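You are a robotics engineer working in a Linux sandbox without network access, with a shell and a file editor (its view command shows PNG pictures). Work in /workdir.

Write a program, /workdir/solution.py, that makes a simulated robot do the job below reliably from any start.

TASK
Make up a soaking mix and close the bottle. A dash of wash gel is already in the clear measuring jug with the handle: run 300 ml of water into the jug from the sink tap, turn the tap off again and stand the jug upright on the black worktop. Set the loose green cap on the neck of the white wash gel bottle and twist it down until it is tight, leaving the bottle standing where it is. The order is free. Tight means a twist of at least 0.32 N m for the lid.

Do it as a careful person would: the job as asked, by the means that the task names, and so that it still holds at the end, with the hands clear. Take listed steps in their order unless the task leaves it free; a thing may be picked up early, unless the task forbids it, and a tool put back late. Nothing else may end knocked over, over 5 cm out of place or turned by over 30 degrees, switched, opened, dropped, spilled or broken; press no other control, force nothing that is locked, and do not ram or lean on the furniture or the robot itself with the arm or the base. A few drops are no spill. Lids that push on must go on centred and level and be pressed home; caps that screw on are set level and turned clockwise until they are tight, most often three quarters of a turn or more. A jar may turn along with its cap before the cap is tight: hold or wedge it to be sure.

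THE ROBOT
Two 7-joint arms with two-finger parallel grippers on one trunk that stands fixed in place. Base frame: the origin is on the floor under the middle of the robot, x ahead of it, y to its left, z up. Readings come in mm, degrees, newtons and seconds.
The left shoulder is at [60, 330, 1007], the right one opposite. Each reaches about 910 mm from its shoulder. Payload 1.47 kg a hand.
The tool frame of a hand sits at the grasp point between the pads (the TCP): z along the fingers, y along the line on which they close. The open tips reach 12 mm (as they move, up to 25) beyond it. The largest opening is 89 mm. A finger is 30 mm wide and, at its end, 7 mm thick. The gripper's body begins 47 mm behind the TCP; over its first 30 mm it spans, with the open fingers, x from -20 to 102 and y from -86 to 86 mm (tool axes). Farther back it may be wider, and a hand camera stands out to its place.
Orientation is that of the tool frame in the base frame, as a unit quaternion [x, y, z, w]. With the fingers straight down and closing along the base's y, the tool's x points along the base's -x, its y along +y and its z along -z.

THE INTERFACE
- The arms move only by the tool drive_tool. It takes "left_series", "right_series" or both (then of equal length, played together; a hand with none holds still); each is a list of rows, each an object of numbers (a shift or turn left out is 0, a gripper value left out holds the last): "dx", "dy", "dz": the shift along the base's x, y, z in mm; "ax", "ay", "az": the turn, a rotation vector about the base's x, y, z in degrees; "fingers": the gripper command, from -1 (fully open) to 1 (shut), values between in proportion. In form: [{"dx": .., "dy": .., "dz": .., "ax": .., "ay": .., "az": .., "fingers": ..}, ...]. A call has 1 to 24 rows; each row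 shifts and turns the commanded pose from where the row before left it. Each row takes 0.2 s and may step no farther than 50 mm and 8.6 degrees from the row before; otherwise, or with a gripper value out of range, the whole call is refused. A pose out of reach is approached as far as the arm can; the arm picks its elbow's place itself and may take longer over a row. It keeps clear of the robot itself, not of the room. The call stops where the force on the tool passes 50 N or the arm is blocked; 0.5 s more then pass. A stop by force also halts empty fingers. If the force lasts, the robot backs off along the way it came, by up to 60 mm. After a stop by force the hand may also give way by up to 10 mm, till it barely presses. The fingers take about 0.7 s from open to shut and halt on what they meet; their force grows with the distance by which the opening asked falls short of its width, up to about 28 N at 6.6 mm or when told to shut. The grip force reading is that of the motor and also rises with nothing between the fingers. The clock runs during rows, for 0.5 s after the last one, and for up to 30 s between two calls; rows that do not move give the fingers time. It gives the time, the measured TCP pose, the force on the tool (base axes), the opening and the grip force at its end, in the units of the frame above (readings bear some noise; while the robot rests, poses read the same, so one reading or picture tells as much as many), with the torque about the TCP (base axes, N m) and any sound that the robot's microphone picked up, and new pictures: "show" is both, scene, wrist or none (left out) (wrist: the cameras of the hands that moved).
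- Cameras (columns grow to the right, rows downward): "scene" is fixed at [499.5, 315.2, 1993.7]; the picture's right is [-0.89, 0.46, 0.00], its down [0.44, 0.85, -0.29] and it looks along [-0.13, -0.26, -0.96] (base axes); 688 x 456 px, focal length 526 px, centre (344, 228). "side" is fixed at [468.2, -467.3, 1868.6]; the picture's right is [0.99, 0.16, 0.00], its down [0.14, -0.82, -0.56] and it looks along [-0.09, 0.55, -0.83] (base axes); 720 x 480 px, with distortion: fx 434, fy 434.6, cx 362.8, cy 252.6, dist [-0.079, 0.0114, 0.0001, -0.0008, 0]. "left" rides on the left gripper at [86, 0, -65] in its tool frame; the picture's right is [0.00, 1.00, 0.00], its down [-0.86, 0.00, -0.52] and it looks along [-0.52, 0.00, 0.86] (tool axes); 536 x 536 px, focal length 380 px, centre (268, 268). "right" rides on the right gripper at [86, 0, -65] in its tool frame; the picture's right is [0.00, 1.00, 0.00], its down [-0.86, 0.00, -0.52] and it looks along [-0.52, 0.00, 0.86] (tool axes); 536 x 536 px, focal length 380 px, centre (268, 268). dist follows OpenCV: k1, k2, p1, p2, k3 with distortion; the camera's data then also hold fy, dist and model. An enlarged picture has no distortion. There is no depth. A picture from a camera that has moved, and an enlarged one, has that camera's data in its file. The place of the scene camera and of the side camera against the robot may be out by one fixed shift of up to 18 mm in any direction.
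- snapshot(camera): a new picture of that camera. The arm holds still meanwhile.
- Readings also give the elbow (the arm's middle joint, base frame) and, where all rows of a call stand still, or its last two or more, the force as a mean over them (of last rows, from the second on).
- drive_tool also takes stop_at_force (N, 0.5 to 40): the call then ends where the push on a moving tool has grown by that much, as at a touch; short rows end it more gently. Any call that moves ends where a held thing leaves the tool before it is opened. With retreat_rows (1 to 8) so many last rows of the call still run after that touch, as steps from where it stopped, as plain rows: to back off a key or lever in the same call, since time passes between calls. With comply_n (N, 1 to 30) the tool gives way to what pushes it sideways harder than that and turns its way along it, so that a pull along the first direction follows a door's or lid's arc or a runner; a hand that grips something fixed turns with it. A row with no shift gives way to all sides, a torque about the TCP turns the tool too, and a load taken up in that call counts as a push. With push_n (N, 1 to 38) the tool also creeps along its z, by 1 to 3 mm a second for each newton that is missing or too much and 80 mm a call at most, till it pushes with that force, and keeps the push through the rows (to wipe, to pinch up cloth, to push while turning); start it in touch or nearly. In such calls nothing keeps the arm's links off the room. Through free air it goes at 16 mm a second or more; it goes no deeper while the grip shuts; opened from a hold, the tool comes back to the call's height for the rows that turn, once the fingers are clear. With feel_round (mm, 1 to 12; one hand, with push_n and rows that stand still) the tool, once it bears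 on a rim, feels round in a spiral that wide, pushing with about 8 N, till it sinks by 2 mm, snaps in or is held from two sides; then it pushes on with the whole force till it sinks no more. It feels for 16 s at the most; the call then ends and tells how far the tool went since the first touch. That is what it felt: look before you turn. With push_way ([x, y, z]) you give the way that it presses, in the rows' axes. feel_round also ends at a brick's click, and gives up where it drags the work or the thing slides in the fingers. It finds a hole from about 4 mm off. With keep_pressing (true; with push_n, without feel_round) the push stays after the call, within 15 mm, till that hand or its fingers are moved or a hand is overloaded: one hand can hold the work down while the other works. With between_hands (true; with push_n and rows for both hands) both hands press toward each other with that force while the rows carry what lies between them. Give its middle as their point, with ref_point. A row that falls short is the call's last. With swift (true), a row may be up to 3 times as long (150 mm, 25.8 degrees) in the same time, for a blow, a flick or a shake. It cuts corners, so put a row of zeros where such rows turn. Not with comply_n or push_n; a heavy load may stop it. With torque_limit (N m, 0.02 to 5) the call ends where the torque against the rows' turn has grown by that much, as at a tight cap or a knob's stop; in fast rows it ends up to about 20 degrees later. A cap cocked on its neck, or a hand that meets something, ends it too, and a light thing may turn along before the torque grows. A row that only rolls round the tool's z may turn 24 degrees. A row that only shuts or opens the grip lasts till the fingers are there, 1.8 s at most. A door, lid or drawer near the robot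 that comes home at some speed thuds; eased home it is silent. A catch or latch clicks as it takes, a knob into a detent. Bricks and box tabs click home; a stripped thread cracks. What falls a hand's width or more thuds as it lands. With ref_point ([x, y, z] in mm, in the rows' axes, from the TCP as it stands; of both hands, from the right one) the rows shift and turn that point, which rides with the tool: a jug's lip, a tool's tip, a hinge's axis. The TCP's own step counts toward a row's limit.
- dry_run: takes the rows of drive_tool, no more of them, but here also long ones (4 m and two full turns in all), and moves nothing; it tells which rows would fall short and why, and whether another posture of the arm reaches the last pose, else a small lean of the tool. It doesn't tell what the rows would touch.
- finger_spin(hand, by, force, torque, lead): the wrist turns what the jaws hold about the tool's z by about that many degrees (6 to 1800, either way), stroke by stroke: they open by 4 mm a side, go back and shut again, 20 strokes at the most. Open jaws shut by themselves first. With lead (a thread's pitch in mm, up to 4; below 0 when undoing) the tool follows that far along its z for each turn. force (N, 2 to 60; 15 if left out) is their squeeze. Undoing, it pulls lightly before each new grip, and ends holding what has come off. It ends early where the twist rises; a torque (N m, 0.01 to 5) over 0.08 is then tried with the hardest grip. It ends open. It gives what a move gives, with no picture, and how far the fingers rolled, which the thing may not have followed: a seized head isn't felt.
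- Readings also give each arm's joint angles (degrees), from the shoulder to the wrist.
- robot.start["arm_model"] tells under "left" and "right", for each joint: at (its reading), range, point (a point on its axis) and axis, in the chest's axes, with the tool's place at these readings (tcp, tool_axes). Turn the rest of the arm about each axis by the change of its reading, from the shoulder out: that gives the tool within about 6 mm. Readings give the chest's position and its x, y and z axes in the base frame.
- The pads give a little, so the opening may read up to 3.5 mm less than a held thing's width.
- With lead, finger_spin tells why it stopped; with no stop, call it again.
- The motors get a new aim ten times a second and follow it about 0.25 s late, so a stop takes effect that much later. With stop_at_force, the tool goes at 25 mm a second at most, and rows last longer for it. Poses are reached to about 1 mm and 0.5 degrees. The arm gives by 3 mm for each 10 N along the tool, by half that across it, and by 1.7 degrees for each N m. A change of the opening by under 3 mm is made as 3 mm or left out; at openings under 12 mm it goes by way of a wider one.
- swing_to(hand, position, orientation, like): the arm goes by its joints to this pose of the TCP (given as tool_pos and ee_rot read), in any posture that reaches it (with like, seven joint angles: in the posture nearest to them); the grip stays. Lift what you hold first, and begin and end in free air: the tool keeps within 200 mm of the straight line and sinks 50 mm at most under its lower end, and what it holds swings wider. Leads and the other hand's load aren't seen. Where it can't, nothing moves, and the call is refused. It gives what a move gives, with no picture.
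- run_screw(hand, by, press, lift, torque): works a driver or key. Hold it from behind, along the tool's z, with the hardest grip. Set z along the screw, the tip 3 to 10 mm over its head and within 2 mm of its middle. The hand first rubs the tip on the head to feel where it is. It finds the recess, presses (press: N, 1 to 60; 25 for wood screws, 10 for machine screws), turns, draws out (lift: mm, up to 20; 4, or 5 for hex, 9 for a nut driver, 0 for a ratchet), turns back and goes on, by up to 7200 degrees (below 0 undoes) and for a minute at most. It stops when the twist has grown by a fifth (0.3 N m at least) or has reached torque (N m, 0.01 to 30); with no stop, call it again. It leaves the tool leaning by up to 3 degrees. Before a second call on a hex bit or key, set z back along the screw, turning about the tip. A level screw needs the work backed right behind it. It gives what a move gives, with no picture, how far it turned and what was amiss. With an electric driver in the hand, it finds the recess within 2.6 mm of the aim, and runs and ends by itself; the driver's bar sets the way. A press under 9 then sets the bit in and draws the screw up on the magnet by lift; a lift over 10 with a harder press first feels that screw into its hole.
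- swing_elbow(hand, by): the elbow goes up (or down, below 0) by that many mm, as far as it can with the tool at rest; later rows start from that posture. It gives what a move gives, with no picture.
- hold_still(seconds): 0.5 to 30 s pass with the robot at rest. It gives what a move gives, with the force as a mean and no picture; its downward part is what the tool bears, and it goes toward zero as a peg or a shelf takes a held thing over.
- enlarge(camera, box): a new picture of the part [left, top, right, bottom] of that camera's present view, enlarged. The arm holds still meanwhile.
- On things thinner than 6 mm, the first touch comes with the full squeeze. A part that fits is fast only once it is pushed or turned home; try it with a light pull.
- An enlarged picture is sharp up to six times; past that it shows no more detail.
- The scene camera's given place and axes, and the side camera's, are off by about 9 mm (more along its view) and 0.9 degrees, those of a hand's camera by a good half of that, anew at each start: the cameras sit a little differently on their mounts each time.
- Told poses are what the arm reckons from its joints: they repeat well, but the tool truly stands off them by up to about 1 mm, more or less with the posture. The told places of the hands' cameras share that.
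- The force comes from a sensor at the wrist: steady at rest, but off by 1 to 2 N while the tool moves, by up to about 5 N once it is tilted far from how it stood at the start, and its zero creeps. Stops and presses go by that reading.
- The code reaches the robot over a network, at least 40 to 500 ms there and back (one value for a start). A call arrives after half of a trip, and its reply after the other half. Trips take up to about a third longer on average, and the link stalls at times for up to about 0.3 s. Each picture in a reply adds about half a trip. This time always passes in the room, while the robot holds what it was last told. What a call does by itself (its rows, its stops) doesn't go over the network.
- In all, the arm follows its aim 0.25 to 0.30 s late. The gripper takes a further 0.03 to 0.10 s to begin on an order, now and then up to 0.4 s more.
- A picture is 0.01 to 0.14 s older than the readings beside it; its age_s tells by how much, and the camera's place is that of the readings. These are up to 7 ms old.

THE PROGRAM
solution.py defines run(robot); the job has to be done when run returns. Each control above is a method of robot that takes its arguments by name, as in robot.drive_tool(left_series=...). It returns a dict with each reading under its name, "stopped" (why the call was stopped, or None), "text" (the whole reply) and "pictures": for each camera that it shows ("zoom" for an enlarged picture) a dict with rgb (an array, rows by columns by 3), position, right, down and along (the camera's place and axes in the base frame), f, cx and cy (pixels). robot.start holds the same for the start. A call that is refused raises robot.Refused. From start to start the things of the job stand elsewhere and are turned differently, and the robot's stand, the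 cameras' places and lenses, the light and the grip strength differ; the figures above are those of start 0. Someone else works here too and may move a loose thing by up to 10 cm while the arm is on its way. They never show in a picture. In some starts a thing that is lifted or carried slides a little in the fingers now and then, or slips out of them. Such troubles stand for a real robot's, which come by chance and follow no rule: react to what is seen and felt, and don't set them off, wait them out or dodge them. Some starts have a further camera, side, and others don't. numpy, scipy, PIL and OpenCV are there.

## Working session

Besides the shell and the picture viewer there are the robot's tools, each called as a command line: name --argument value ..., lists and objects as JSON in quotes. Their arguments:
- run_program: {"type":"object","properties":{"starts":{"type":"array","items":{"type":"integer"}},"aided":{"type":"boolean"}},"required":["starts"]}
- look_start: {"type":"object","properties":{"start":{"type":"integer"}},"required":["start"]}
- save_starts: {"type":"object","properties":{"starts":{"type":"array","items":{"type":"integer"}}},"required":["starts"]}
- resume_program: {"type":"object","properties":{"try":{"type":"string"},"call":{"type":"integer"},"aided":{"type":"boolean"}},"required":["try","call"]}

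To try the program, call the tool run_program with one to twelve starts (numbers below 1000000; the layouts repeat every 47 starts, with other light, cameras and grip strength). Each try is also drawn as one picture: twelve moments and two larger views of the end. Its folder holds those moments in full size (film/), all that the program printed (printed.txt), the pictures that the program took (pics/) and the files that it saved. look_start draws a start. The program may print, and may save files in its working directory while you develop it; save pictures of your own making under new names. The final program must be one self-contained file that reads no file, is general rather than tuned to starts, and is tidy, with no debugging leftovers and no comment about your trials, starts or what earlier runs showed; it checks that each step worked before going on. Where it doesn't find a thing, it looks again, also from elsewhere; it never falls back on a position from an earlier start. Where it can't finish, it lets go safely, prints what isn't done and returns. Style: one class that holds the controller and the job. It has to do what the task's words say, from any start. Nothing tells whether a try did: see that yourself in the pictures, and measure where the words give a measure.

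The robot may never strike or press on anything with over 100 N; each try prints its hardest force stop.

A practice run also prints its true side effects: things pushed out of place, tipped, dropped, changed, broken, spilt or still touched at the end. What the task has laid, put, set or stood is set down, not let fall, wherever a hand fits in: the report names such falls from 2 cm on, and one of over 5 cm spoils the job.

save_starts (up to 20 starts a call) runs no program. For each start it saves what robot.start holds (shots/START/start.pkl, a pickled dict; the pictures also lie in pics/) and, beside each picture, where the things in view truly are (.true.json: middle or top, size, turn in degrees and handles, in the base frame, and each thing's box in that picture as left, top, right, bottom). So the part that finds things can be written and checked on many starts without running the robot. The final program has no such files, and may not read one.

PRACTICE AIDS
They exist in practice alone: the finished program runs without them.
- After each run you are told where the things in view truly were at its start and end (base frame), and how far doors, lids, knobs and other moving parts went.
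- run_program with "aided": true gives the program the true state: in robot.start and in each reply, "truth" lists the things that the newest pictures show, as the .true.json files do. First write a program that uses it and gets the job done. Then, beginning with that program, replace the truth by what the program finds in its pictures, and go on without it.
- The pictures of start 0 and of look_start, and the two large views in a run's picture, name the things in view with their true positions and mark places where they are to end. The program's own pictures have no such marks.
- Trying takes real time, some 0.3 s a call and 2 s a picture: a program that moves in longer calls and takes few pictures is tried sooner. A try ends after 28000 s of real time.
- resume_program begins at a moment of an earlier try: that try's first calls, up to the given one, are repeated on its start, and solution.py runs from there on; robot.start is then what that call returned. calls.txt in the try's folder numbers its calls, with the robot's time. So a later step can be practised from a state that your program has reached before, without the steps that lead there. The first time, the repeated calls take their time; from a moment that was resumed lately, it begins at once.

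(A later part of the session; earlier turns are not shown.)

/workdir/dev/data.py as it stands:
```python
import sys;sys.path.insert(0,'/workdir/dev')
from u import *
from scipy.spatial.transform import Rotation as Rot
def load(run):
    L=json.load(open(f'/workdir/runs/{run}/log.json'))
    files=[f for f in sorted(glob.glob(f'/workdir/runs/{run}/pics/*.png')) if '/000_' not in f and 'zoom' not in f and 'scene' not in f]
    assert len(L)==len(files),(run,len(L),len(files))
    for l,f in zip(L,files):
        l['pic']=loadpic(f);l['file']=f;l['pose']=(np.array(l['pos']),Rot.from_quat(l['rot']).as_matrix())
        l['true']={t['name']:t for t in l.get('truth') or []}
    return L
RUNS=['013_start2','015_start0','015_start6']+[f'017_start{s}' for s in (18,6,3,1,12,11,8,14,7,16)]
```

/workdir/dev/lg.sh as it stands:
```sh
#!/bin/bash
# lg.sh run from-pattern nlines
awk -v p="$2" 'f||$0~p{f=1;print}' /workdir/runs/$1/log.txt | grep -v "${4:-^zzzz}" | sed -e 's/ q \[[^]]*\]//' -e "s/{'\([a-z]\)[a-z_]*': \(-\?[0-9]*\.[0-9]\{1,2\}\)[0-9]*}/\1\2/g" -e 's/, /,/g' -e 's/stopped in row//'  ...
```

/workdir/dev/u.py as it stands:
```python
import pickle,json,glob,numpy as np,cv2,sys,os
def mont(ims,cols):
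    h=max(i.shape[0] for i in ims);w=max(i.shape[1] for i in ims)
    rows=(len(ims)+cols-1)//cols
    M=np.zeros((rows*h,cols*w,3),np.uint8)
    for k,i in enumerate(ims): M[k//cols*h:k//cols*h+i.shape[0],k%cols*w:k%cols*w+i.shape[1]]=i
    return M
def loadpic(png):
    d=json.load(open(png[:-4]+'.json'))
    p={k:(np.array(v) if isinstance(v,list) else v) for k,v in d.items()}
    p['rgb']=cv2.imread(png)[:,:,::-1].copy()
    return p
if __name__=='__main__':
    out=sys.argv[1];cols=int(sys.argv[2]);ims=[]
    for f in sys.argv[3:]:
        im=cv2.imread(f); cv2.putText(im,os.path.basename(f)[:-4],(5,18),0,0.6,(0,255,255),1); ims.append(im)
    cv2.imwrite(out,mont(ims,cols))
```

```bash
cd /workdir && python3 - <<'EOF'
import sys;sys.path.insert(0,'dev')
from data import *
L=load('022_start6')
for i,l in enumerate(L):
    t=l['true'];p,a=l['pose']
    if l['gap']<40 and l['hand']=='left':
        for n in('measuring jug','lid'):
            o=t.get(n)
            if o and np.linalg.norm(np.array(o['centre'])-p)<130: print(i,l['time'],l['gap'],n,o['centre'],o.get('yaw'),o.get('tilt'),np.round((np.array(o['centre'])-p)@a,1),'facing %.0f'%np.degrees(np.arctan2(a[1,0],a[0,0])))
EOF
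dev/lg.sh 022_start6 '<< plan_jug' 60 'settled\|PIC\|weigh\| r n' | head -26; dev/lg.sh 022_start6 '>> take_cap' 60 'settled\|PIC\|weigh\| r n' | head -44
```

```text
9 61.6 8.8 measuring jug [609.0, 103.0, 1009.0] -97.0 0 [-19.6 -44.7  59.5] facing -96
10 65.2 7.9 measuring jug [501.0, -131.0, 1007.0] -46.0 3 [-18.2 -45.5  64.3] facing -48
21 174.4 37.3 lid [654.0, 388.0, 1162.0] -98.0 5 [-5.5 -0.5 16.3] facing 30
22 175.8 37.3 lid [654.0, 388.0, 1162.0] -98.0 5 [-5.5 -0.4 16.3] facing 30
23 187.2 37.3 lid [653.0, 386.0, 1165.0] -99.0 7 [-5.6  0.6 13.1] facing 30
24 201.7 37.3 lid [653.0, 386.0, 1165.0] -98.0 7 [-5.8 -0.4 12.9] facing 30
25 212.7 37.3 lid [653.0, 387.0, 1165.0] -99.0 7 [-5.6 -0.1 13.5] facing 30
26 224.6 37.3 lid [652.0, 385.0, 1169.0] -99.0 8 [-5.9  0.3  9.3] facing 30
32 276.5 37.3 lid [656.0, 388.0, 1158.0] -101.0 3 [-3.9 -0.2 21.8] facing 30
33 277.8 37.3 lid [656.0, 388.0, 1158.0] -101.0 3 [-3.9 -0.2 21.8] facing 30
<< plan_jug ((-183.8217189552679),(-93.82171895526788),40,(48.0)) cpu 0.1 water 0.0
 49.4 l n=1 f0.25 [388.1,117.0,1317.3] F [-0.5,0.5,0.5] T [-0.04,-0.01,-0.02] g 33.1 0.0 
 53.0 l n=11 [563.0,129.2,1105.5] F [0.9,-0.2,-1.1] T [-0.09,0.1,-0.09] g 33.1 0.1 
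 locate jug [611.7 124. 0. ] 0.79
 57.6 l n=14 s6.0 [562.6,129.7,1040.2] F [0.9,-0.2,-0.8] T [-0.04,0.09,-0.08] g 33.1 0.0 
 59.5 l n=1 f1.0 [562.7,129.8,1040.4] F [0.7,-0.2,1.2] T [-0.11,0.14,-0.09] g 8.8 23.7 
 60.5 l n=2 [562.6,129.3,1064.5] F [0.9,-0.2,-2.3] T [-0.05,0.16,-0.09] g 8.8 24.2 
>> jug_slide
 align [-1. -0.7 0.1] 0.30
<< jug_slide 1.1900290375465035 cpu 0.0 water 0.0
 64.2 l n=9 [447.4,-145.4,1065.4] F [0.1,0.5,-1.4] T [-0.07,0.06,-0.03] g 7.9 24.1 
>> jug_slide
 align [ 0.2 -0.6 -1.2] 0.26
<< jug_slide 1.3760446839851252 cpu 0.1 water 0.0
 67.6 l n=8 [523.4,-223.8,1065.3] F [0.1,0.3,-1.0] T [-0.04,0.07,-0.03] g 7.9 23.8 
>> run_water
<< run_water None cpu 0.2 water 309.9
 109.2 l n=8 [445.8,-145.6,1067.1] F [0.0,0.2,-4.0] T [-0.11,0.19,-0.01] g 7.9 23.8 
>> set_down
>> plan_stand
<< plan_stand (array([451.08208357,543.93953889,389.08649569]),(array([ 474.45924704, 500.49113776, cpu 0.0 water 309.9
 113.7 l n=19 [475.0,500.8,1070.4] F [-1.2,0.3,-3.4] T [-0.3,-0.14,-0.11] g 7.6 23.6 
 117.2 l n=26 s3.0 [475.0,500.7,1053.4] F [-1.1,0.5,-1.4] T [-0.27,-0.08,-0.12] g 7.2 24.2 STOP 15 the force on the tool changed by as much as was asked; the commanded po
 118.2 l n=1 f0.32 [475.0,500.7,1053.5] F [-1.4,0.7,0.9] T [-0.13,-0.08,-0.13] g 30.1 0.1 
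 119.9 l n=5 [474.5,500.7,1118.6] F [-1.2,0.8,0.6] T [-0.12,-0.09,-0.14] g 30.1 0.0 
<< set_down None cpu 0.1 water 309.9
>> take_cap
>> plan_cap
<< plan_cap ((37.7692216549308),15) cpu 3.1 water 309.9
 156.6 l n=1 f-0.30 [389.5,117.1,1317.4] F [-0.7,0.7,0.2] T [-0.07,-0.06,-0.03] g 58.0 0.0 
 160.6 l n=13 [558.2,389.6,1007.7] F [-0.7,0.5,0.3] T [-0.08,-0.1,-0.03] g 58.0 0.0 
 locate cap [570.5 400.2 0. ] 0.64
 164.9 l n=12 s6.0 [568.4,399.3,950.0] F [-0.5,0.4,0.3] T [-0.05,-0.07,-0.02] g 58.0 0.0 
 166.5 l n=1 [569.5,399.2,950.0] F [-0.6,0.4,0.2] T [-0.06,-0.07,-0.03] g 58.0 0.0 
 168.3 l n=1 f1.0 [569.5,399.7,950.3] F [-0.5,0.4,0.4] T [-0.07,-0.07,-0.02] g 37.3 24.0 
 169.8 l n=4 [556.7,389.9,1008.5] F [-0.4,0.6,0.1] T [-0.08,-0.05,-0.03] g 37.3 23.9 
<< take_cap None cpu 3.2 water 309.9
 173.4 l n=10 [655.2,388.1,1179.3] F [-0.6,0.5,0.2] T [-0.07,-0.07,-0.02] g 37.3 22.9 
 locate bottle [699. 413. 0.] 0.82
>> hold_bottle
<< hold_bottle False cpu 0.1 water 309.9
>> set_cap_on
 locate bottle [698.9 412.9 0. ] 0.84
>> cap_in_hand
 align [-3.9 -2.1 0.3] 0.71
<< cap_in_hand [-1.09454368e+01 1.57039961e-02 2.81283526e+01] cpu 0.0 water 309.9
 179.8 l n=9 s4.0 [702.0,414.5,1152.0] F [-0.7,0.4,0.4] T [-0.06,-0.09,-0.02] g 37.3 23.3 
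 182.7 l n=15 s2.5 [701.7,414.5,1142.4] F [-0.6,0.5,0.6] T [-0.07,-0.07,-0.03] g 37.3 23.1 STOP 11 the force on the tool changed by as much as was asked; the commanded po
 184.5 l n=6 [701.6,414.6,1169.6] F [-0.5,0.5,-0.1] T [-0.09,-0.08,-0.03] g 37.3 23.7 
 186.1 l n=4 [654.3,387.5,1179.2] F [-0.5,0.6,0.0] T [-0.07,-0.07,-0.03] g 37.3 23.3 
 locate bottle [698.8 412.9 0. ] 0.85
>> cap_in_hand
 align [-3.3 -1.7 -0.1] 0.62
<< cap_in_hand [-8.99927333e+00 9.54098535e-03 2.33145843e+01] cpu 0.0 water 309.9
 191.3 l n=9 s4.0 [701.1,413.9,1147.4] F [-0.6,0.6,0.1] T [-0.1,-0.08,-0.03] g 37.3 23.5 
 192.2 l n=1 [701.1,414.0,1147.4] F [-0.6,0.5,0.2] T [-0.08,-0.07,-0.03] g 37.3 23.3 
 193.0 l n=1 [701.1,414.0,1147.4] F [-0.7,0.7,0.2] T [-0.1,-0.09,-0.03] g 37.3 23.0 
 193.8 l n=1 [700.8,414.7,1146.3] F [-0.6,0.5,0.2] T [-0.07,-0.06,-0.03] g 37.3 23.1 
 194.7 l n=1 [700.8,413.8,1147.7] F [-0.8,0.6,0.4] T [-0.1,-0.1,-0.03] g 37.3 23.3 
 195.5 l n=1 [701.0,414.7,1146.2] F [-0.7,0.7,0.1] T [-0.1,-0.09,-0.03] g 37.3 23.6 
 197.5 l n=15 s2.5 [701.0,414.9,1142.2] F [-0.6,0.7,0.6] T [-0.1,-0.06,-0.04] g 37.3 23.3 STOP 7 the force on the tool changed by as much as was asked; the commanded pose
 199.1 l n=5 [700.5,414.1,1164.8] F [-0.7,0.4,0.1] T [-0.07,-0.1,-0.03] g 37.3 23.0 
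 200.7 l n=4 [654.9,386.8,1179.2] F [-0.8,0.4,0.1] T [-0.06,-0.1,-0.03] g 37.3 23.1 
 locate bottle [698.7 412.7 0. ] 0.83
>> cap_in_hand
 align [-3. -1.5 -0.2] 0.59
<< cap_in_hand [-8.38858053 -0.02789126 22.8701117 ] cpu 0.0 water 309.9
 205.8 l n=9 s4.0 [701.0,413.9,1147.2] F [-0.7,0.4,0.4] T [-0.07,-0.08,-0.03] g 37.3 23.3 
 206.7 l n=1 [701.2,413.9,1146.1] F [-0.7,0.6,0.3] T [-0.09,-0.08,-0.03] g 37.3 23.1 
 208.6 l n=15 s2.5 [700.8,414.2,1142.2] F [-0.9,0.8,0.7] T [-0.12,-0.07,-0.04] g 37.3 23.7 STOP 7 the force on the tool changed by as much as was asked; the commanded pos
```

```bash
cd /workdir && ls && wc -l src/*.py dev/* && cat mk.sh && cat src/a_head.py
```

```text
__pycache__
dev
mk.sh
old
pics
runs
shots
solution.py
src
start0
  174 src/a_head.py
  159 src/b_see.py
  217 src/c_ctrl.py
  160 src/d_see.py
  123 src/e_jug.py
  268 src/f_cap.py
    4 src/z_run.py
   65 dev/aid.py
   12 dev/data.py
   36 dev/ex.py
   46 dev/ex1.py
  103 dev/ex2.py
   26 dev/ex3.py
   48 dev/kin.py
    3 dev/lg.sh
   51 dev/log.py
   17 dev/u.py
 1512 total
#!/bin/bash
cd /workdir
cat src/[a-z]_*.py "$@" > solution.py && python3 -m py_compile solution.py
"""Runs 300 ml of tap water into the measuring jug and screws the cap onto the wash gel bottle.

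Lengths are in mm, angles in degrees, forces in N and torques in N m. A pose is a pair (place, axes).
"""
import itertools
import time

import cv2
import numpy as np
from scipy.spatial.transform import Rotation

LEFT, RIGHT = "left", "right"
JUG, BOTTLE, CAPPED, CAP, CUP, TAP = "jug", "bottle", "capped bottle", "cap", "cup", "tap"
UP = np.array([0.0, 0.0, 1.0])

# The job.
WATER, WATER_TOLERANCE, WATER_WEIGHT = 300.0, 8.0, 0.00981
TIGHT = 0.32
ATTEMPTS = 5

# Capping: tilts of the hand, openings that hold the cap, aims round the neck's centre, and the push of the palm.
CAP_TILTS, CAP_WIDTHS = (0, 15, 25, 35, 45), (34, 42)
CAP_AIMS = [(0, 0), (0, 0), (1, 0), (-0.5, 0.9), (-0.5, -0.9), (1, 1.7), (-2, 0), (1, -1.7)]
PALM_PUSH = 45.5

# The robot: the widest opening, how far the arm gives for each newton, the place of the force sensor, a hand camera's
# place and axes (right, down, along) in the tool frame, and the least bend of the elbow that a plan may ask for.
OPEN, GIVE = 88.8, 0.85
SENSOR_PLACE = np.array([0.0, 0.0, -165.0])
CAMERA_PLACE = np.array([86.0, 0.0, -65.0])
CAMERA_AXES = np.array([[0.0, 1.0, 0.0], [-0.856, 0.0, -0.517], [-0.517, 0.0, 0.856]]).T
ELBOW_STRAIGHT = 30.0

# In the tool frame: the middle of the palm's edge, and the edges of an open finger that the hand's camera sees.
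PALM_EDGE = np.array([-19.0, 0.0, -47.0])
FINGER_EDGES = np.array([((-14.7, 44.4, -22), (-14.7, 44.4, 7)), ((-9, 44.5, 11.4), (10, 44.5, 11.4)),
                         ((14, 47, 11.9), (14, 50.5, 11.9)), ((15, 51.7, 9), (15, 51.7, 1)),
                         ((15, 52.25, -3.5), (15, 52.7, -14))])

# Ways between two poses: the least height in between, and the share by which both ends are drawn to the shoulder.
DETOURS = [(0, 0), (1200, 0), (1290, 0), (1290, 0.2), (1380, 0.2)]

# Where the hand cameras look from (eye, target and facing), in rounds; a later round is for what is still missing.
SINK_VIEWS = [[((470, -260, 1430), (600, -230, 920), 0), ((560, -400, 1420), (690, -240, 920), 15)],
              [((430, -150, 1430), (640, -260, 920), 0), ((430, -420, 1430), (620, -300, 920), 25)]]
WORKTOP_VIEWS = [[((420, 380, 1420), (450, 390, 920), 0), ((580, 390, 1390), (630, 400, 920), 0),
                  ((580, 130, 1390), (630, 100, 920), -20), ((420, 110, 1420), (450, 80, 920), -20)],
                 [((450, 0, 1400), (540, -60, 920), -40), ((600, 260, 1380), (790, 250, 920), 0),
                  ((380, 250, 1420), (390, 250, 920), 0), ((420, 540, 1410), (450, 620, 920), 20),
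                  ((570, 520, 1380), (700, 620, 920), 20)]]
PARKING = {LEFT: WORKTOP_VIEWS[0][0], RIGHT: SINK_VIEWS[0][1]}

# The loose things: radii, and heights above the floor as they stand on the worktop.
WORKTOP = 920.0
JUG_RADIUS, JUG_TOP, JUG_TAPER = 52.5, 1050.0, 3.5
JUG_HANDLE = [((55, 0, 1030), (90, 0, 1030), 8), ((90, 0, 1030), (90, 0, 955), 8)]
BOTTLE_RADIUS, BOTTLE_SHOULDER, MOUTH_RADIUS, NECK_TOP, CAPPED_TOP = 33.0, 1050.0, 14.6, 1118.0, 1123.0
COLLAR_RADIUS, COLLAR_TOP = 18.0, 1100.0
CAP_RADIUS, CAP_HEIGHT, CAP_OVERLAP = 19.0, 16.0, 9.5
CUP_RADIUS, CUP_TOP = 30.0, 990.0

# The sink unit in its own frame: the origin is on the floor under the tap, and x points to the back wall.
SINK_TOP, SINK, BASIN = 922.0, (-367, 99, -282, 184), (-335, -61, -245, 147)
SPOUT = (-217, -22, 1124)
LEVER_PIVOT, LEVER_GRIP = (0, -59, 992), (-69, -59, 1008)
LEVER_GRIP_AXES = Rotation.from_euler("yx", (30, -120), degrees=True).as_matrix()
TAP_BEND = [(-108.5 * (1 - np.cos(a)), -11 * (1 - np.cos(a)), 1130 + 104 * np.sin(a)) for a in np.linspace(0, np.pi, 7)]
TAP_RODS = [((0, 0, 920), (0, 0, 1030), 22), ((0, 0, 1030), TAP_BEND[0], 12), ((0, 0, 992), (0, -52, 992), 20),
            ((0, -59, 1000), (-83, -59, 1008), 12)] + [(a, b, 12) for a, b in zip(TAP_BEND, TAP_BEND[1:])]
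SOAP_DISH, SOAP_RADIUS = (20, -155, 990), 62.0
BACK_WALL, SIDE_WALL, SHELF_FRONT, SHELF_BOTTOM = 109.0, -394.0, -131.0, 1560.0
STANDS = [(x, y, 0) for x in range(-340, 1, 40) for y in range(360, 881, 40)]


def unit(v):
    v = np.asarray(v, float)
    return v / np.maximum(np.linalg.norm(v, axis=-1, keepdims=True), 1e-9)


def heading(angle):
    """The level unit vector (or vectors) at this azimuth."""
    a = np.radians(angle)
    return np.stack([np.cos(a), np.sin(a), np.zeros_like(a)], -1)


def azimuth(v):
    return float(np.degrees(np.arctan2(v[1], v[0])))


def wrap(angle):
    return (angle + 180) % 360 - 180


def turn(vector):
    """The rotation matrix of a rotation vector."""
    return cv2.Rodrigues(np.radians(np.asarray(vector, float)))[0]


def turn_between(start, end):
    """The rotation vector that takes one orientation to another."""
    return Rotation.from_matrix(end @ start.T).as_rotvec(degrees=True)


def placed(points, place):
    """Points of a thing's own frame in the base frame; the place is x, y and the turn about the vertical."""
    return np.asarray(points, float) @ turn(UP * place[2]).T + (place[0], place[1], 0)


def pose_of(place):
    return np.r_[place[:2], 0.0], turn(UP * place[2])


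def shifted(pose, by):
    return pose[0] + by, pose[1]


def backed(pose, by):
    """The pose drawn back along its fingers."""
    return shifted(pose, -by * pose[1][:, 2])


def swivelled(pose, centre, rotation):
    """The pose after a turn about a point."""
    return centre + turn(rotation) @ (pose[0] - centre), turn(rotation) @ pose[1]


def leaning(facing, tilt):
    """A tool that points down with its camera on the side `facing`, its tips swung that way by `tilt`."""
    return turn(UP * facing) @ turn((0, -tilt, 0)) @ np.diag([1.0, -1.0, -1.0])


def looking(eye, target, facing):
    """The tool pose that has its camera at `eye`, aimed at `target`, with the picture's top toward `facing`."""
    along = unit(np.subtract(target, eye))
    down = unit(along * (along @ heading(facing)) - heading(facing))
    axes = np.array([np.cross(down, along), down, along]).T @ CAMERA_AXES.T
    return np.asarray(eye, float) - axes @ CAMERA_PLACE, axes


def glide(start, end, long_way=False, step=35.0, swivel=7.0):
    """The poses on the straight way to another pose; a turn about the vertical keeps a held thing level."""
    (p0, a0), (p1, a1) = start, end
    twist = wrap(2 * azimuth(Rotation.from_matrix(a1 @ a0.T).as_quat()[:1:-1]))
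    swing = turn_between(a0, turn(-UP * twist) @ a1)
    if long_way:
        twist -= np.copysign(360.0, twist)
    n = int(max(np.linalg.norm(p1 - p0) / step, np.hypot(np.linalg.norm(swing), twist) / swivel)) + 1
    return [(p0 + (p1 - p0) * t, turn(UP * twist * t) @ turn(swing * t) @ a0) for t in np.arange(1, n + 1) / n]


def tip_depth(gap):
    """How far the finger tips reach past the TCP at this opening."""
    return np.sqrt(55.0 ** 2 - (gap / 2 - 9) ** 2) - 30.2


def hand_balls(gap):
    """Balls (x, y, z, radius) in the tool frame that cover the hand at this opening."""
    tip = tip_depth(gap)
    balls = [(93, 0, -82, 22), (62, 0, -106, 13), (-38, 0, -102, 25), (0, 0, -70, 28), (0, 0, -170, 52),
             (0, 0, -215, 46), (0, 0, -252, 46)]
    for side in (-1, 1):
        for x in (-10, 10):
            balls.append((x, side * (gap / 2 + 3.5), tip - 6, 6))
            balls += [(x, side * (gap / 2 + 6.5), tip - back, 7.5) for back in (19, 31, 43)]
        balls += [(0, side * (gap / 2 + 12), tip - 56, 15), (0, side * (42 + 0.38 * gap), -46 - 0.25 * gap, 13),
                  (0, side * 30, -70, 29), (0, side * 26, -100, 34), (0, side * 20, -128, 40)]
    return np.array(balls, float)


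def jug_balls(place, grip):
    """Balls in the tool frame that cover the jug standing at `place` in a hand at the pose `grip`."""
    points = [heading(a) * (32 + z / 14) + UP * (WORKTOP + z) for a in range(0, 360, 45) for z in (15, 48, 82, 115)]
    points += [(85, 0, z) for z in (960, 985, 1010, 1030)]
    return np.c_[(placed(points, place) - grip[0]) @ grip[1], np.full(len(points), 15.0)]
```

```bash
cd /workdir && cat src/b_see.py
```

```text
# ---- Seeing. An outline is an array of points with their tangents, running anticlockwise as the camera sees it.
# A mark is an outline with the layer of the picture that shows it, and how it shows there.

def circle(radius, height, n=48):
    angles = np.arange(n) * 360 / n
    return np.c_[heading(angles) * radius + UP * height, heading(angles + 90)]


def segments(ends, spacing):
    parts = []
    for start, end in np.array(ends, float):
        points = np.linspace(start, end, int(np.linalg.norm(end - start) / spacing) + 2)
        parts.append(np.c_[points, np.broadcast_to(unit(end - start), points.shape)])
    return np.concatenate(parts)


def rectangle(front, back, right, left, height, corner):
    """The straight parts of a level rectangle with round corners."""
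    corners = np.array([(front, right, height), (back, right, height), (back, left, height), (front, left, height)])
    sides = zip(corners, np.roll(corners, -1, 0))
    return segments([(a + corner * unit(b - a), b - corner * unit(b - a)) for a, b in sides], 30)


def moved(outline, pose):
    return np.c_[outline[:, :3] @ pose[1].T + pose[0], outline[:, 3:] @ pose[1].T]


def bright_line(inside, middle, outside):
    return middle - np.maximum(inside, outside)


def more_inside(inside, _, outside):
    return inside - outside


def less_inside(inside, _, outside):
    return outside - inside


def develop(rgb):
    """The layers of a picture: its brightness, its greenness, and the level of light that both are judged by."""
    rgb = cv2.GaussianBlur(np.float32(rgb), (0, 0), 0.6)
    grey = rgb.mean(2)
    red, green, blue = np.moveaxis(rgb / np.median((rgb + 1) / (grey[..., None] + 1), (0, 1)), 2, 0)
    return dict(grey=grey, green=green - (red + blue) / 2, level=cv2.GaussianBlur(grey, (0, 0), 3) + 15)


def sample(view, layer, points):
    """A layer's values where a two-dimensional array of points appears in the view; NaN outside the picture."""
    x, y, depth = np.moveaxis(np.float32((points - view["eye"]) @ view["axes"]), -1, 0)
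    scale = np.where(depth > 1, view["f"] / np.maximum(depth, 1), np.float32(1e4))
    return cv2.remap(view[layer], x * scale + (view["cx"] - 0.5), y * scale + (view["cy"] - 0.5), cv2.INTER_LINEAR,
                     borderMode=cv2.BORDER_CONSTANT, borderValue=np.nan)


def find_edges(view, outline, layer, shows, reach):
    """For each point of an outline: the way across it, the size of a pixel there, and how many pixels off and how
    clear (0 to 1) the best edge within reach is."""
    points, tangents = outline[:, :3], outline[:, 3:]
    rays = points - view["eye"]
    across, pixel = unit(np.cross(rays, tangents)), rays @ view["axes"][:, 2] / view["f"]
    width = int(6 + 5 / pixel.mean()) if shows is bright_line else 5
    offsets = np.arange(-4 * reach - width, 4 * reach + width + 1) / 4
    grid = points[:, None] + np.einsum("n,m,nk->nmk", pixel, offsets, across)
    profiles = np.mean([sample(view, layer, grid + (tangents * pixel[:, None] * k)[:, None]) for k in (-1.5, 0, 1.5)], 0)
    response = np.nan_to_num(shows(profiles[:, :-2 * width], profiles[:, width:-width], profiles[:, 2 * width:]))
    level = np.nan_to_num(sample(view, "level", points[:, None])[:, 0], nan=np.inf)
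    best = response.argmax(1)
    clear = np.tanh(np.maximum(response.max(1), 0) / level * 6) * (best > 0) * (best < 8 * reach)
    return across, pixel, offsets[width:-width][best], clear


def align(view, marks, pose, freedom, reaches):
    """Fits marks, given in a frame at `pose`, to the view. The frame may shift along and turn about its own axes by
    about `freedom`. Returns its pose and the share of the marks that is seen there."""
    spread, change, fitted = np.r_[freedom, 0.7], np.zeros(7), pose
    for reach in reaches:
        rows, misses, clears = [], [], []
        for outline, layer, shows in marks:
            across, pixel, miss, clear = find_edges(view, moved(outline, fitted), layer, shows, reach)
            across = across @ fitted[1] / pixel[:, None]
            rows.append(np.c_[across, np.radians(np.cross(outline[:, :3], across)), np.ones(len(pixel))])
            misses.append(miss)
            clears.append(clear)
        rows, clears = np.concatenate(rows), np.concatenate(clears)
        misses = np.concatenate(misses) + rows[:, :6] @ change[:6]
        for tolerance in np.geomspace(reach, 0.3 + reach / 8, 6):
            weights = clears / (1 + ((misses - rows @ change) / tolerance) ** 2) ** 2
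            weighted = (rows * spread).T * weights / (0.3 + tolerance)
            change = spread * np.linalg.solve(weighted @ (rows * spread) + np.eye(7), weighted @ misses)
        fitted = pose[0] + pose[1] @ change[:3], pose[1] @ turn(change[3:6])
    return fitted, np.mean(clears * (np.abs(misses - rows @ change) < 1.5))


def marks_of(name, eye=None):
    """How a thing shows from above, in its own frame. Given the eye's place there, only the most exact marks."""
    if name == TAP:
        return [(rectangle(*BASIN, SINK_TOP, 45), "grey", less_inside),
                (rectangle(*SINK, SINK_TOP, 20), "grey", more_inside)]
    if name == JUG:
        return [(circle(JUG_RADIUS + 1, JUG_TOP - 1), "grey", bright_line)]
    if name == CUP:
        return [(circle(CUP_RADIUS, CUP_TOP - 1), "grey", bright_line)]
    if name == BOTTLE:
        mouth = [(circle(MOUTH_RADIUS, NECK_TOP), "grey", less_inside)]
        return mouth + [(circle(COLLAR_RADIUS, COLLAR_TOP), "green", bright_line)] * (eye is None)
    top = WORKTOP + CAP_HEIGHT if name == CAP else CAPPED_TOP
    outline = circle(CAP_RADIUS - 0.5, top)
    if eye is not None:
        outline[np.sum((eye - outline[:, :3])[:, :2] * outline[:, :2], 1) > 0, 2] -= CAP_HEIGHT - 0.5
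    return [(outline, "green", more_inside)]


def search(view, marks, centre, reach, step):
    """The place within reach of a centre where these level marks show best, and how well (0 to 1)."""
    size, scores = 2 * int(reach / step) + 1, []
    for outline, layer, shows in marks:
        outline = outline[::max(len(outline) // 24, 1)]
        outward = np.cross(outline[:, 3:], UP)[:, :2] * 2.2
        cells = np.rint([outline[:, :2] / step + k * outward for k in (-1, 0, 1)]).astype(int)
        margin = np.abs(cells).max()
        line = (np.arange(size + 2 * margin) - size // 2 - margin) * step
        grid = np.stack(np.broadcast_arrays(centre[0] + line[:, None], centre[1] + line, outline[0, 2]), -1)
        plan, gain = sample(view, layer, grid), 5 / sample(view, "level", grid)
        score = np.zeros((size, size), np.float32)
        for three in np.moveaxis(cells + margin, 1, 0):
            windows = [np.s_[i:i + size, j:j + size] for i, j in three]
            score += np.fmin(np.fmax(shows(*(plan[w] for w in windows)) * gain[windows[1]], 0), 1)
        scores.append(score / len(outline))
    score = cv2.GaussianBlur(np.prod(scores, 0) ** (1 / len(scores)), (3, 3), 0.6)
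    best = np.unravel_index(score.argmax(), score.shape)
    return centre[:2] + (np.array(best) - size // 2) * step, float(score[best])


def locate(view, name, near=None):
    """The place of a standing thing in this view, anywhere or near a place, and the share of it that is seen."""
    marks, along = marks_of(name), view["axes"][:, 2]
    drop = view["eye"][2] - marks[0][0][0, 2]
    centre, reach = (view["eye"] - along * drop / along[2], 0.75 * drop) if near is None else (near, 40)
    spot, score = search(view, marks, centre, reach, max(drop / 230, 0.8))
    spot = np.r_[spot, 0.0]
    (spot, axes), share = align(view, marks_of(name, view["eye"] - spot), pose_of(spot),
                                (4, 4, 0, 0, 0, 2 * (name == TAP)), (8, 5, 3))
    return np.r_[spot[:2], azimuth(axes[:, 0])], min(share, 2.5 * score)


def handle_azimuth(views, place):
    """The side of the jug on which its handle shows as a bright bar."""
    angles, score = np.arange(0, 360, 2.0), 0.0
    bar = segments([rod[:2] for rod in JUG_HANDLE], 7)[1:]
    outlines = np.array([moved(bar, pose_of((*place[:2], angle))) for angle in angles])
    for view in views:
        points = outlines[..., :3]
        across = unit(np.cross(points - view["eye"], outlines[..., 3:])) * 11
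        response = bright_line(*(sample(view, "grey", points + k * across) for k in (-1, 0, 1)))
        score += np.nansum(np.tanh(2 * response / sample(view, "level", points)), 1)
    return angles[np.argmax(score + np.roll(score, 1) + np.roll(score, -1))]
```

```bash
cd /workdir && cat src/c_ctrl.py
```

```text
class SoakingMix:
    """The controller of both arms, and the job. A step that goes wrong raises RuntimeError."""

    def __init__(self, robot):
        self.robot = robot
        self.state = robot.start
        chest, chest_axes = np.array(self.state["chest position"]), np.array(self.state["chest axes"])
        self.arms = {hand: dict(at=np.array(m["at"]), limits=np.array(m["range"]).T,
                                points=chest + np.array(m["point"]) @ chest_axes,
                                axes=unit(np.array(m["axis"]) @ chest_axes),
                                tcp=chest + np.array(m["tcp"]) @ chest_axes,
                                tool=(np.array(m["tool_axes"]) @ chest_axes).T)
                     for hand, m in robot.start["arm_model"].items()}
        self.mounts = {}        # of each hand's camera: its pose in the tool frame
        self.places = {}        # of each standing thing: x, y and its turn
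        self.ways_out = {}      # of each hand that is at a thing: the opening and the shift that free it
        self.held = None        # what the left hand carries: its name, where it stood, and the pose that took it
        self.water = 0.0
        self.tap_is_shut = True
        self.cap_is_on = False
        self.tightness = 0.0

    # ---- Readings and plain moves

    def reading(self, hand, name):
        return np.array(self.state[f"{hand}_{name}"], float)

    def pose(self, hand):
        return self.reading(hand, "tool_pos"), Rotation.from_quat(self.reading(hand, "ee_rot")).as_matrix()

    def posture(self, hand):
        return self.pose(hand), self.reading(hand, "joint angles")

    def gap(self, hand):
        return float(self.reading(hand, "finger_gap"))

    def rest(self, seconds=0.5):
        self.state = self.robot.hold_still(seconds=seconds)

    def force(self, hand, seconds=0.5):
        """The mean upward force on the resting tool."""
        self.rest(seconds)
        return self.reading(hand, "mean force")[2]

    @staticmethod
    def row(shift=(0, 0, 0), rotation=(0, 0, 0)):
        return dict(zip(("dx", "dy", "dz", "ax", "ay", "az"), map(float, (*shift, *rotation))))

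    def drive(self, hand, rows, **options):
        """Plays rows of any number. Returns why they were stopped, or None."""
        for first in range(0, len(rows), 24):
            self.state = self.robot.drive_tool(**{f"{hand}_series": rows[first:first + 24]}, **options)
            if self.state["stopped"]:
                break
        return self.state["stopped"]

    def follow(self, hand, poses, **options):
        """Goes through these poses. Returns why it was stopped, or None."""
        poses = [self.pose(hand)] + list(poses)
        rows = [self.row(p1 - p0, turn_between(a0, a1)) for (p0, a0), (p1, a1) in zip(poses, poses[1:])]
        return self.drive(hand, rows, **options)

    def move(self, hand, pose, step=15.0, **options):
        """Goes straight to a pose. Returns why it was stopped, or None."""
        return self.follow(hand, glide(self.pose(hand), pose, step=step), **options)

    def settle(self, hand, pose, within):
        """Trims the tool's place. Each move lands with some scatter, so only a part of the miss is taken up."""
        for _ in range(5):
            miss = pose[0] - self.pose(hand)[0]
            if np.linalg.norm(miss) < within:
                return
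            self.drive(hand, [self.row(miss - unit(miss) * min(np.linalg.norm(miss) / 2, 0.6))])

    def reach_for(self, hand, pose, what):
        """Takes the open fingers straight to a pose at a thing, feeling for anything in the way."""
        start = self.pose(hand)[0]
        stopped = self.move(hand, pose, 5.0, stop_at_force=6.0)
        self.ways_out[hand] = self.gap(hand), start - self.pose(hand)[0]
        if stopped or np.linalg.norm(self.pose(hand)[0] - pose[0]) > 5:
            raise RuntimeError(f"the {hand} hand did not get to the {what}")
        self.settle(hand, pose, 1.0)

    def grasp(self, hand, what, narrowest, widest):
        self.set_fingers(hand, 0)
        if not narrowest < self.gap(hand) < widest:
            raise RuntimeError(f"the fingers did not close on the {what}")

    def withdraw(self, hand):
        """Opens a hand that is at a thing, and draws it out."""
        if hand in self.ways_out:
            gap, shift = self.ways_out.pop(hand)
            self.set_fingers(hand, gap)
            self.move(hand, shifted(self.pose(hand), shift))

    def swivel(self, hand, centre, rotation, step, **options):
        """Turns the tool about a point, in one call. Returns why it was stopped, or None."""
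        n = min(24, int(np.linalg.norm(rotation) / step) + 1)
        return self.drive(hand, [self.row(rotation=rotation / n)] * n,
                          ref_point=(centre - self.pose(hand)[0]).tolist(), **options)

    def set_fingers(self, hand, gap):
        self.drive(hand, [dict(fingers=float(np.clip(1 - 2 * gap / OPEN, -1, 1)))])

    # ---- Kinematics and planning

    def forward(self, hand, joints):
        """The tool's place and axes, and each joint's point and axis, at these joint angles."""
        arm = self.arms[hand]
        rotation, shift, points, axes = np.eye(3), np.zeros(3), [], []
        for point, axis, angle in zip(arm["points"], arm["axes"], joints - arm["at"]):
            points.append(rotation @ point + shift)
            axes.append(rotation @ axis)
            rotation = rotation @ turn(axis * angle)
            shift = points[-1] - rotation @ point
        return rotation @ arm["tcp"] + shift, rotation @ arm["tool"], np.array(points), np.array(axes)

    def inverse(self, hand, pose, joints):
        """Joint angles close to these that reach the pose clear of the joints' stops, or None."""
        low, high = self.arms[hand]["limits"] + [[8], [-8]]
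        low[3] = ELBOW_STRAIGHT
        low, high, start = np.minimum(low, joints), np.maximum(high, joints), joints
        for _ in range(15):
            place, tool, points, axes = self.forward(hand, joints)
            miss = np.r_[(pose[0] - place) / 300, cv2.Rodrigues(pose[1] @ tool.T)[0].ravel()]
            if np.abs(miss).max() < 2e-3:
                return joints if np.abs(joints - start).max() < 35 else None
            jacobian = np.r_[np.cross(axes, place - points).T / 300, axes.T]
            step = np.degrees(jacobian.T @ np.linalg.solve(jacobian @ jacobian.T + 5e-4 * np.eye(6), miss))
            joints = np.clip(joints + step * min(1, 20 / np.abs(step).max()), low, high)
        return None

    def shoulder(self, hand):
        return self.arms[hand]["points"][1]

    def body(self, hand, pose, joints, balls):
        """The balls of the hand at this pose in the base frame, with balls along the forearm if joints are given."""
        balls = np.c_[pose[0] + balls[:, :3] @ pose[1].T, balls[:, 3]]
        if joints is None:
            return balls
        elbow, wrist = self.forward(hand, joints)[2][3:5]
        return np.r_[balls, np.c_[np.linspace(elbow, wrist, 7), np.full(7, 55.0)]]

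    def clearance(self, hand, balls, skip=()):
        """The least distance from these balls to the room, the other arm and the things not named in `skip`."""
        points, other = balls[:, :3], LEFT if hand == RIGHT else RIGHT
        rods = [(b[:3], b[:3], b[3]) for b in self.body(other, *self.posture(other), hand_balls(self.gap(other)))]
        rods += [(self.shoulder(h) - 300 * UP, self.shoulder(h), 75) for h in (LEFT, RIGHT)]
        gaps = [] if WORKTOP in skip else [points[:, 2] - WORKTOP]
        drums = {JUG: [(JUG_RADIUS + 2, JUG_TOP)], CUP: [(CUP_RADIUS, CUP_TOP)],
                 CAP: [(CAP_RADIUS, WORKTOP + CAP_HEIGHT)],
                 BOTTLE: [(BOTTLE_RADIUS, BOTTLE_SHOULDER + 15), (CAP_RADIUS + 3, NECK_TOP + 6)]}
        drums = [(self.places[name], *size) for name in drums if name in self.places and name not in skip
                 for size in drums[name]]
        for name, shape in ((JUG, JUG_HANDLE), (TAP, TAP_RODS)):
            if name in self.places:
                rods += [(*placed((a, b), self.places[name]), radius) for a, b, radius in shape]
        if TAP in self.places:
            x, y, z = ((points - placed((0, 0, 0), self.places[TAP])) @ turn(UP * self.places[TAP][2])).T
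            gaps += [BACK_WALL - x, y - SIDE_WALL, np.maximum(SHELF_FRONT - x, SHELF_BOTTOM - z)]
            drums.append((placed(SOAP_DISH, self.places[TAP]), SOAP_RADIUS, SOAP_DISH[2]))
        for place, radius, top in drums:
            beside = np.linalg.norm(points[:, :2] - place[:2], axis=1) - radius
            gaps.append(np.hypot(np.maximum(beside, 0), np.maximum(points[:, 2] - top, 0)))
        starts, ends, radii = map(np.array, zip(*rods))
        offsets, spans = points[:, None] - starts, ends - starts
        along = np.clip(np.sum(offsets * spans, 2) / np.maximum(np.sum(spans ** 2, 1), 1), 0, 1)
        gaps.append(np.min(np.linalg.norm(offsets - along[..., None] * spans, axis=2) - radii, 1))
        return np.min(np.min(gaps, 0) - balls[:, 3])

    def trace(self, hand, posture, poses, balls, skip=()):
        """The posture at the end of these poses and the clearance along them; None and -inf if out of reach."""
        joints, bodies = posture[1], []
        for pose in poses:
            joints = self.inverse(hand, pose, joints)
            if joints is None:
                return None, -np.inf
            bodies.append(self.body(hand, pose, joints, balls))
        return (poses[-1], joints), self.clearance(hand, np.concatenate(bodies), skip)

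    def straight(self, hand, posture, goal, balls, skip=()):
        """The posture after a straight move, or None if that move is not free."""
        if posture is None:
            return None
        end, room = self.trace(hand, posture, glide(posture[0], goal, step=20.0), balls, skip)
        return end if room > 6 else None

    def route(self, hand, posture, goal, balls):
        """The poses of a free way to the goal, direct or over the things, and the posture there; or two Nones."""
        if posture is None:
            return None, None
        ends = min(self.clearance(hand, self.body(hand, pose, None, balls)) for pose in (posture[0], goal))
        best, most_room = (None, None), min(6, ends - 2)
        for long_way, (height, pull) in itertools.product((False, True), DETOURS):
            start, end = [(np.r_[(p + (self.shoulder(hand) - p) * pull)[:2], max(p[2], height)], axes)
                          for p, axes in (posture[0], goal)]
            poses = glide(start, end, long_way)
            if height:
                poses = glide(posture[0], start) + poses + glide(end, goal)
            there, room = self.trace(hand, posture, poses, balls)
            if room > most_room:
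                best, most_room = (poses, there), room
            if most_room > min(35, ends - 2) and best[0]:
                break
        return best

    def travel(self, hand, goal):
        """Takes the hand, with what it carries, along a free way to the goal."""
        balls = np.r_[hand_balls(self.gap(hand)), self.load()] if hand == LEFT else hand_balls(self.gap(hand))
        poses, _ = self.route(hand, self.posture(hand), goal, balls)
        if poses is None:
            raise RuntimeError(f"the {hand} hand finds no free way")
        stopped = self.follow(hand, poses)
        if stopped or np.linalg.norm(self.pose(hand)[0] - goal[0]) > 10:
            raise RuntimeError(f"the {hand} hand did not arrive: {stopped}")
```

```bash
cd /workdir && cat src/d_see.py
```

```text
    # ---- Looking

    def picture(self, hand):
        """A picture from the resting hand's camera, with the tool's pose."""
        self.rest()
        return self.robot.snapshot(camera=hand)["pictures"][hand], self.pose(hand)

    def view(self, hand, picture, pose):
        eye, axes = self.mounts[hand]
        return dict(picture, **develop(picture["rgb"]), eye=pose[0] + pose[1] @ eye, axes=pose[1] @ axes)

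    def calibrate(self, hand, pictures):
        """Finds how a camera sits on its hand from the outline of the open fingers in the mean of its pictures."""
        picture, (place, tool) = pictures[-1]
        eye = (np.array(picture["position"]) - place) @ tool
        axes = tool.T @ np.array([picture[axis] for axis in ("right", "down", "along")]).T
        view = dict(picture, **develop(np.mean([p["rgb"] for p, _ in pictures], 0)), eye=eye, axes=axes)
        outline = segments(np.r_[FINGER_EDGES[:, ::-1], FINGER_EDGES * (1, -1, 1)] - eye, 1.0)
        (origin, rotation), share = align(view, [(outline, "grey", less_inside)], (eye, np.eye(3)),
                                          (5, 5, 5, 0.6, 0.6, 0.6), (45, 30, 15, 6, 3, 3))
        if share < 0.45:
            raise RuntimeError(f"the {hand} camera does not show the fingers")
        self.mounts[hand] = eye + rotation.T @ (eye - origin), rotation.T @ axes

    def look_round(self, hand, viewpoints):
        """The views from these viewpoints. The first round of a hand also calibrates its camera."""
        pictures = []
        if hand not in self.mounts:
            self.set_fingers(hand, OPEN)
            pictures.append(self.picture(hand))
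        for viewpoint in viewpoints:
            self.travel(hand, looking(*viewpoint))
            pictures.append(self.picture(hand))
        if hand not in self.mounts:
            self.calibrate(hand, pictures)
        return [self.view(hand, *picture) for picture in pictures[-len(viewpoints):]]

    def find_sink(self):
        """Finds the sink unit, and with it the tap, from two views that agree."""
        found = []
        for viewpoints in SINK_VIEWS:
            found += [locate(view, TAP) for view in self.look_round(RIGHT, viewpoints)]
            for a, b in itertools.combinations([place for place, share in found if share > 0.3], 2):
                if np.linalg.norm(a - b) < 10:
                    self.places[TAP] = (a + b) / 2
                    return
        raise RuntimeError("the sink is not to be seen")

    def survey(self, *needed):
        """Finds the loose things on the worktop anew, and whether the cap is on the bottle."""
        sightings = {name: [] for name in (JUG, CUP, CAP, BOTTLE, CAPPED)}
        for viewpoints in WORKTOP_VIEWS:
            for view, name in itertools.product(self.look_round(LEFT, viewpoints), sightings):
                place, share = locate(view, name)
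                if share > 0.6:
                    sightings[name].append((share, place, view))
            best = {name: max(seen, key=lambda sighting: sighting[0]) for name, seen in sightings.items() if seen}
            places = {name: place for name, (_, place, _) in best.items()}
            self.cap_is_on = CAPPED in places and BOTTLE not in places and not self.held
            if self.cap_is_on:
                places[BOTTLE] = places[CAPPED]
            places = {name: places[name] for name in (JUG, CUP, BOTTLE, CAP) if name in places}
            if self.cap_is_on or self.held:
                places.pop(CAP, None)
            missing = {JUG, CUP, BOTTLE, *[CAP] * (not self.cap_is_on and not self.held)} - set(places)
            if not missing:
                break
        if JUG in places:
            places[JUG][2] = handle_azimuth([view for _, _, view in sightings[JUG]], places[JUG])
        self.places = {TAP: self.places[TAP], **places}
        for name in missing.intersection(needed):
            raise RuntimeError(f"the {name} is not to be seen")

    def confirm(self, name):
        """Measures a thing's place from close by with the left camera. Returns the view."""
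        view, known = self.view(LEFT, *self.picture(LEFT)), self.places[name]
        place, share = locate(view, CAPPED if name == BOTTLE and self.cap_is_on else name, known)
        if share < 0.4 or np.linalg.norm(place[:2] - known[:2]) > 12:
            raise RuntimeError(f"the {name} is no longer where it was seen")
        self.places[name] = np.r_[place[:2], known[2]]
        return view

    def held_pose(self, height):
        """The pose of the held thing's own point at this height, if it still sits in the fingers as it was taken."""
        _, place, grip = self.held
        tcp, axes = self.pose(LEFT)
        rotation = axes @ grip[1].T
        return tcp + rotation @ (placed((0, 0, height), place) - grip[0]), rotation @ turn(UP * azimuth(grip[1][:, 0]))

    def jug_slide(self):
        """How far the rim of the held jug is seen to have moved in the fingers."""
        if self.gap(LEFT) < 2:
            raise RuntimeError("the jug has slipped from the fingers")
        view, expected = self.view(LEFT, *self.picture(LEFT)), self.held_pose(JUG_TOP - 1)
        marks = [(circle(JUG_RADIUS + 1, 0, 96), "grey", bright_line)]
        (centre, _), share = align(view, marks, expected, (2, 1, 5, 1, 1, 0), (40, 25, 12, 6))
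        return np.linalg.norm(centre - expected[0]) if share > 0.08 else np.inf

    def cap_in_hand(self, view, sag):
        """The centre of the held cap's underside in the tool frame; `sag` is how far it was felt to have sunk."""
        foot, axes = shifted(self.held_pose(WORKTOP), -sag * UP)
        outline = marks_of(CAP, (view["eye"] - foot) @ axes + UP * WORKTOP)[0][0] - np.r_[UP * WORKTOP, 0, 0, 0]
        marks = [(outline[np.abs(outline[:, 1]) < 16.5], "green", more_inside)]
        (seen, _), share = align(view, marks, (foot, axes), (3, 1, 0.5, 0, 1, 0), (25, 12, 5, 3))
        if share < 0.3 or np.linalg.norm(seen - foot) > 7:
            self.set_down()
            raise RuntimeError("the cap has moved in the fingers")
        return (seen - self.pose(LEFT)[0]) @ self.pose(LEFT)[1]

    # ---- Taking up and setting down, with the left hand

    def take_up(self, name, grip, narrowest, widest):
        self.reach_for(LEFT, grip, name)
        self.grasp(LEFT, name, narrowest, widest)
        self.held = name, self.places.pop(name), self.pose(LEFT)
        del self.ways_out[LEFT]

    def load(self):
        """The balls that cover what the left hand holds, in its tool frame."""
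        return jug_balls(*self.held[1:]) if self.held and self.held[0] == JUG else np.zeros((0, 4))

    @staticmethod
    def carried(place, grip, goal, twist):
        """The pose in which a hand that took a thing from `place` by `grip` has it turned, and its frame at `goal`."""
        origin = pose_of(place)[0]
        return shifted(swivelled(grip, origin, UP * twist), goal - origin)

    def plan_stand(self, release):
        """A free place for the held thing, off the ways to the bottle, and the pose that stands it there."""
        _, place, grip = self.held
        loaded, stands = np.r_[hand_balls(self.gap(LEFT)), self.load()], []
        others = [self.places[name][:2] for name in (JUG, BOTTLE, CAP, CUP) if name in self.places]
        if BOTTLE in self.places:
            others += list(np.linspace(self.places[BOTTLE][:2], self.shoulder(RIGHT)[:2], 12))
        for spot in placed(STANDS, self.places[TAP]):
            room = min([np.linalg.norm(spot[:2] - other) for other in others], default=np.inf)
            stands.append((np.linalg.norm((spot - self.pose(LEFT)[0])[:2]) / 10 - min(room, 170), tuple(spot)))
        for (_, spot), aside in itertools.product(sorted(stands)[:60], (0, -40, 40)):
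            twist = azimuth(spot - self.shoulder(LEFT)) + aside - azimuth(grip[1][:, 0])
            down = self.carried(place, grip, np.array(spot), twist)
            above = self.route(LEFT, self.posture(LEFT), shifted(down, 30 * UP), loaded)[1]
            there = self.straight(LEFT, above, down, loaded, [WORKTOP])
            if self.straight(LEFT, there, shifted(down, 65 * UP), hand_balls(release), [WORKTOP]):
                return np.r_[spot[:2], place[2] + twist], down
        raise RuntimeError(f"there is no free place for the {self.held[0]}")

    def set_down(self):
        """Stands what the left hand holds on a free part of the worktop."""
        if self.gap(LEFT) < 2:
            self.held = None
            return
        release = self.gap(LEFT) + 22
        place, down = self.plan_stand(release)
        self.travel(LEFT, shifted(down, 30 * UP))
        if not self.move(LEFT, shifted(down, -10 * UP), 1.6, stop_at_force=3.0):
            raise RuntimeError(f"the {self.held[0]} was not felt to meet the worktop")
        self.places[self.held[0]], self.held = place, None
        self.ways_out[LEFT] = release, 65 * UP
        self.withdraw(LEFT)
```

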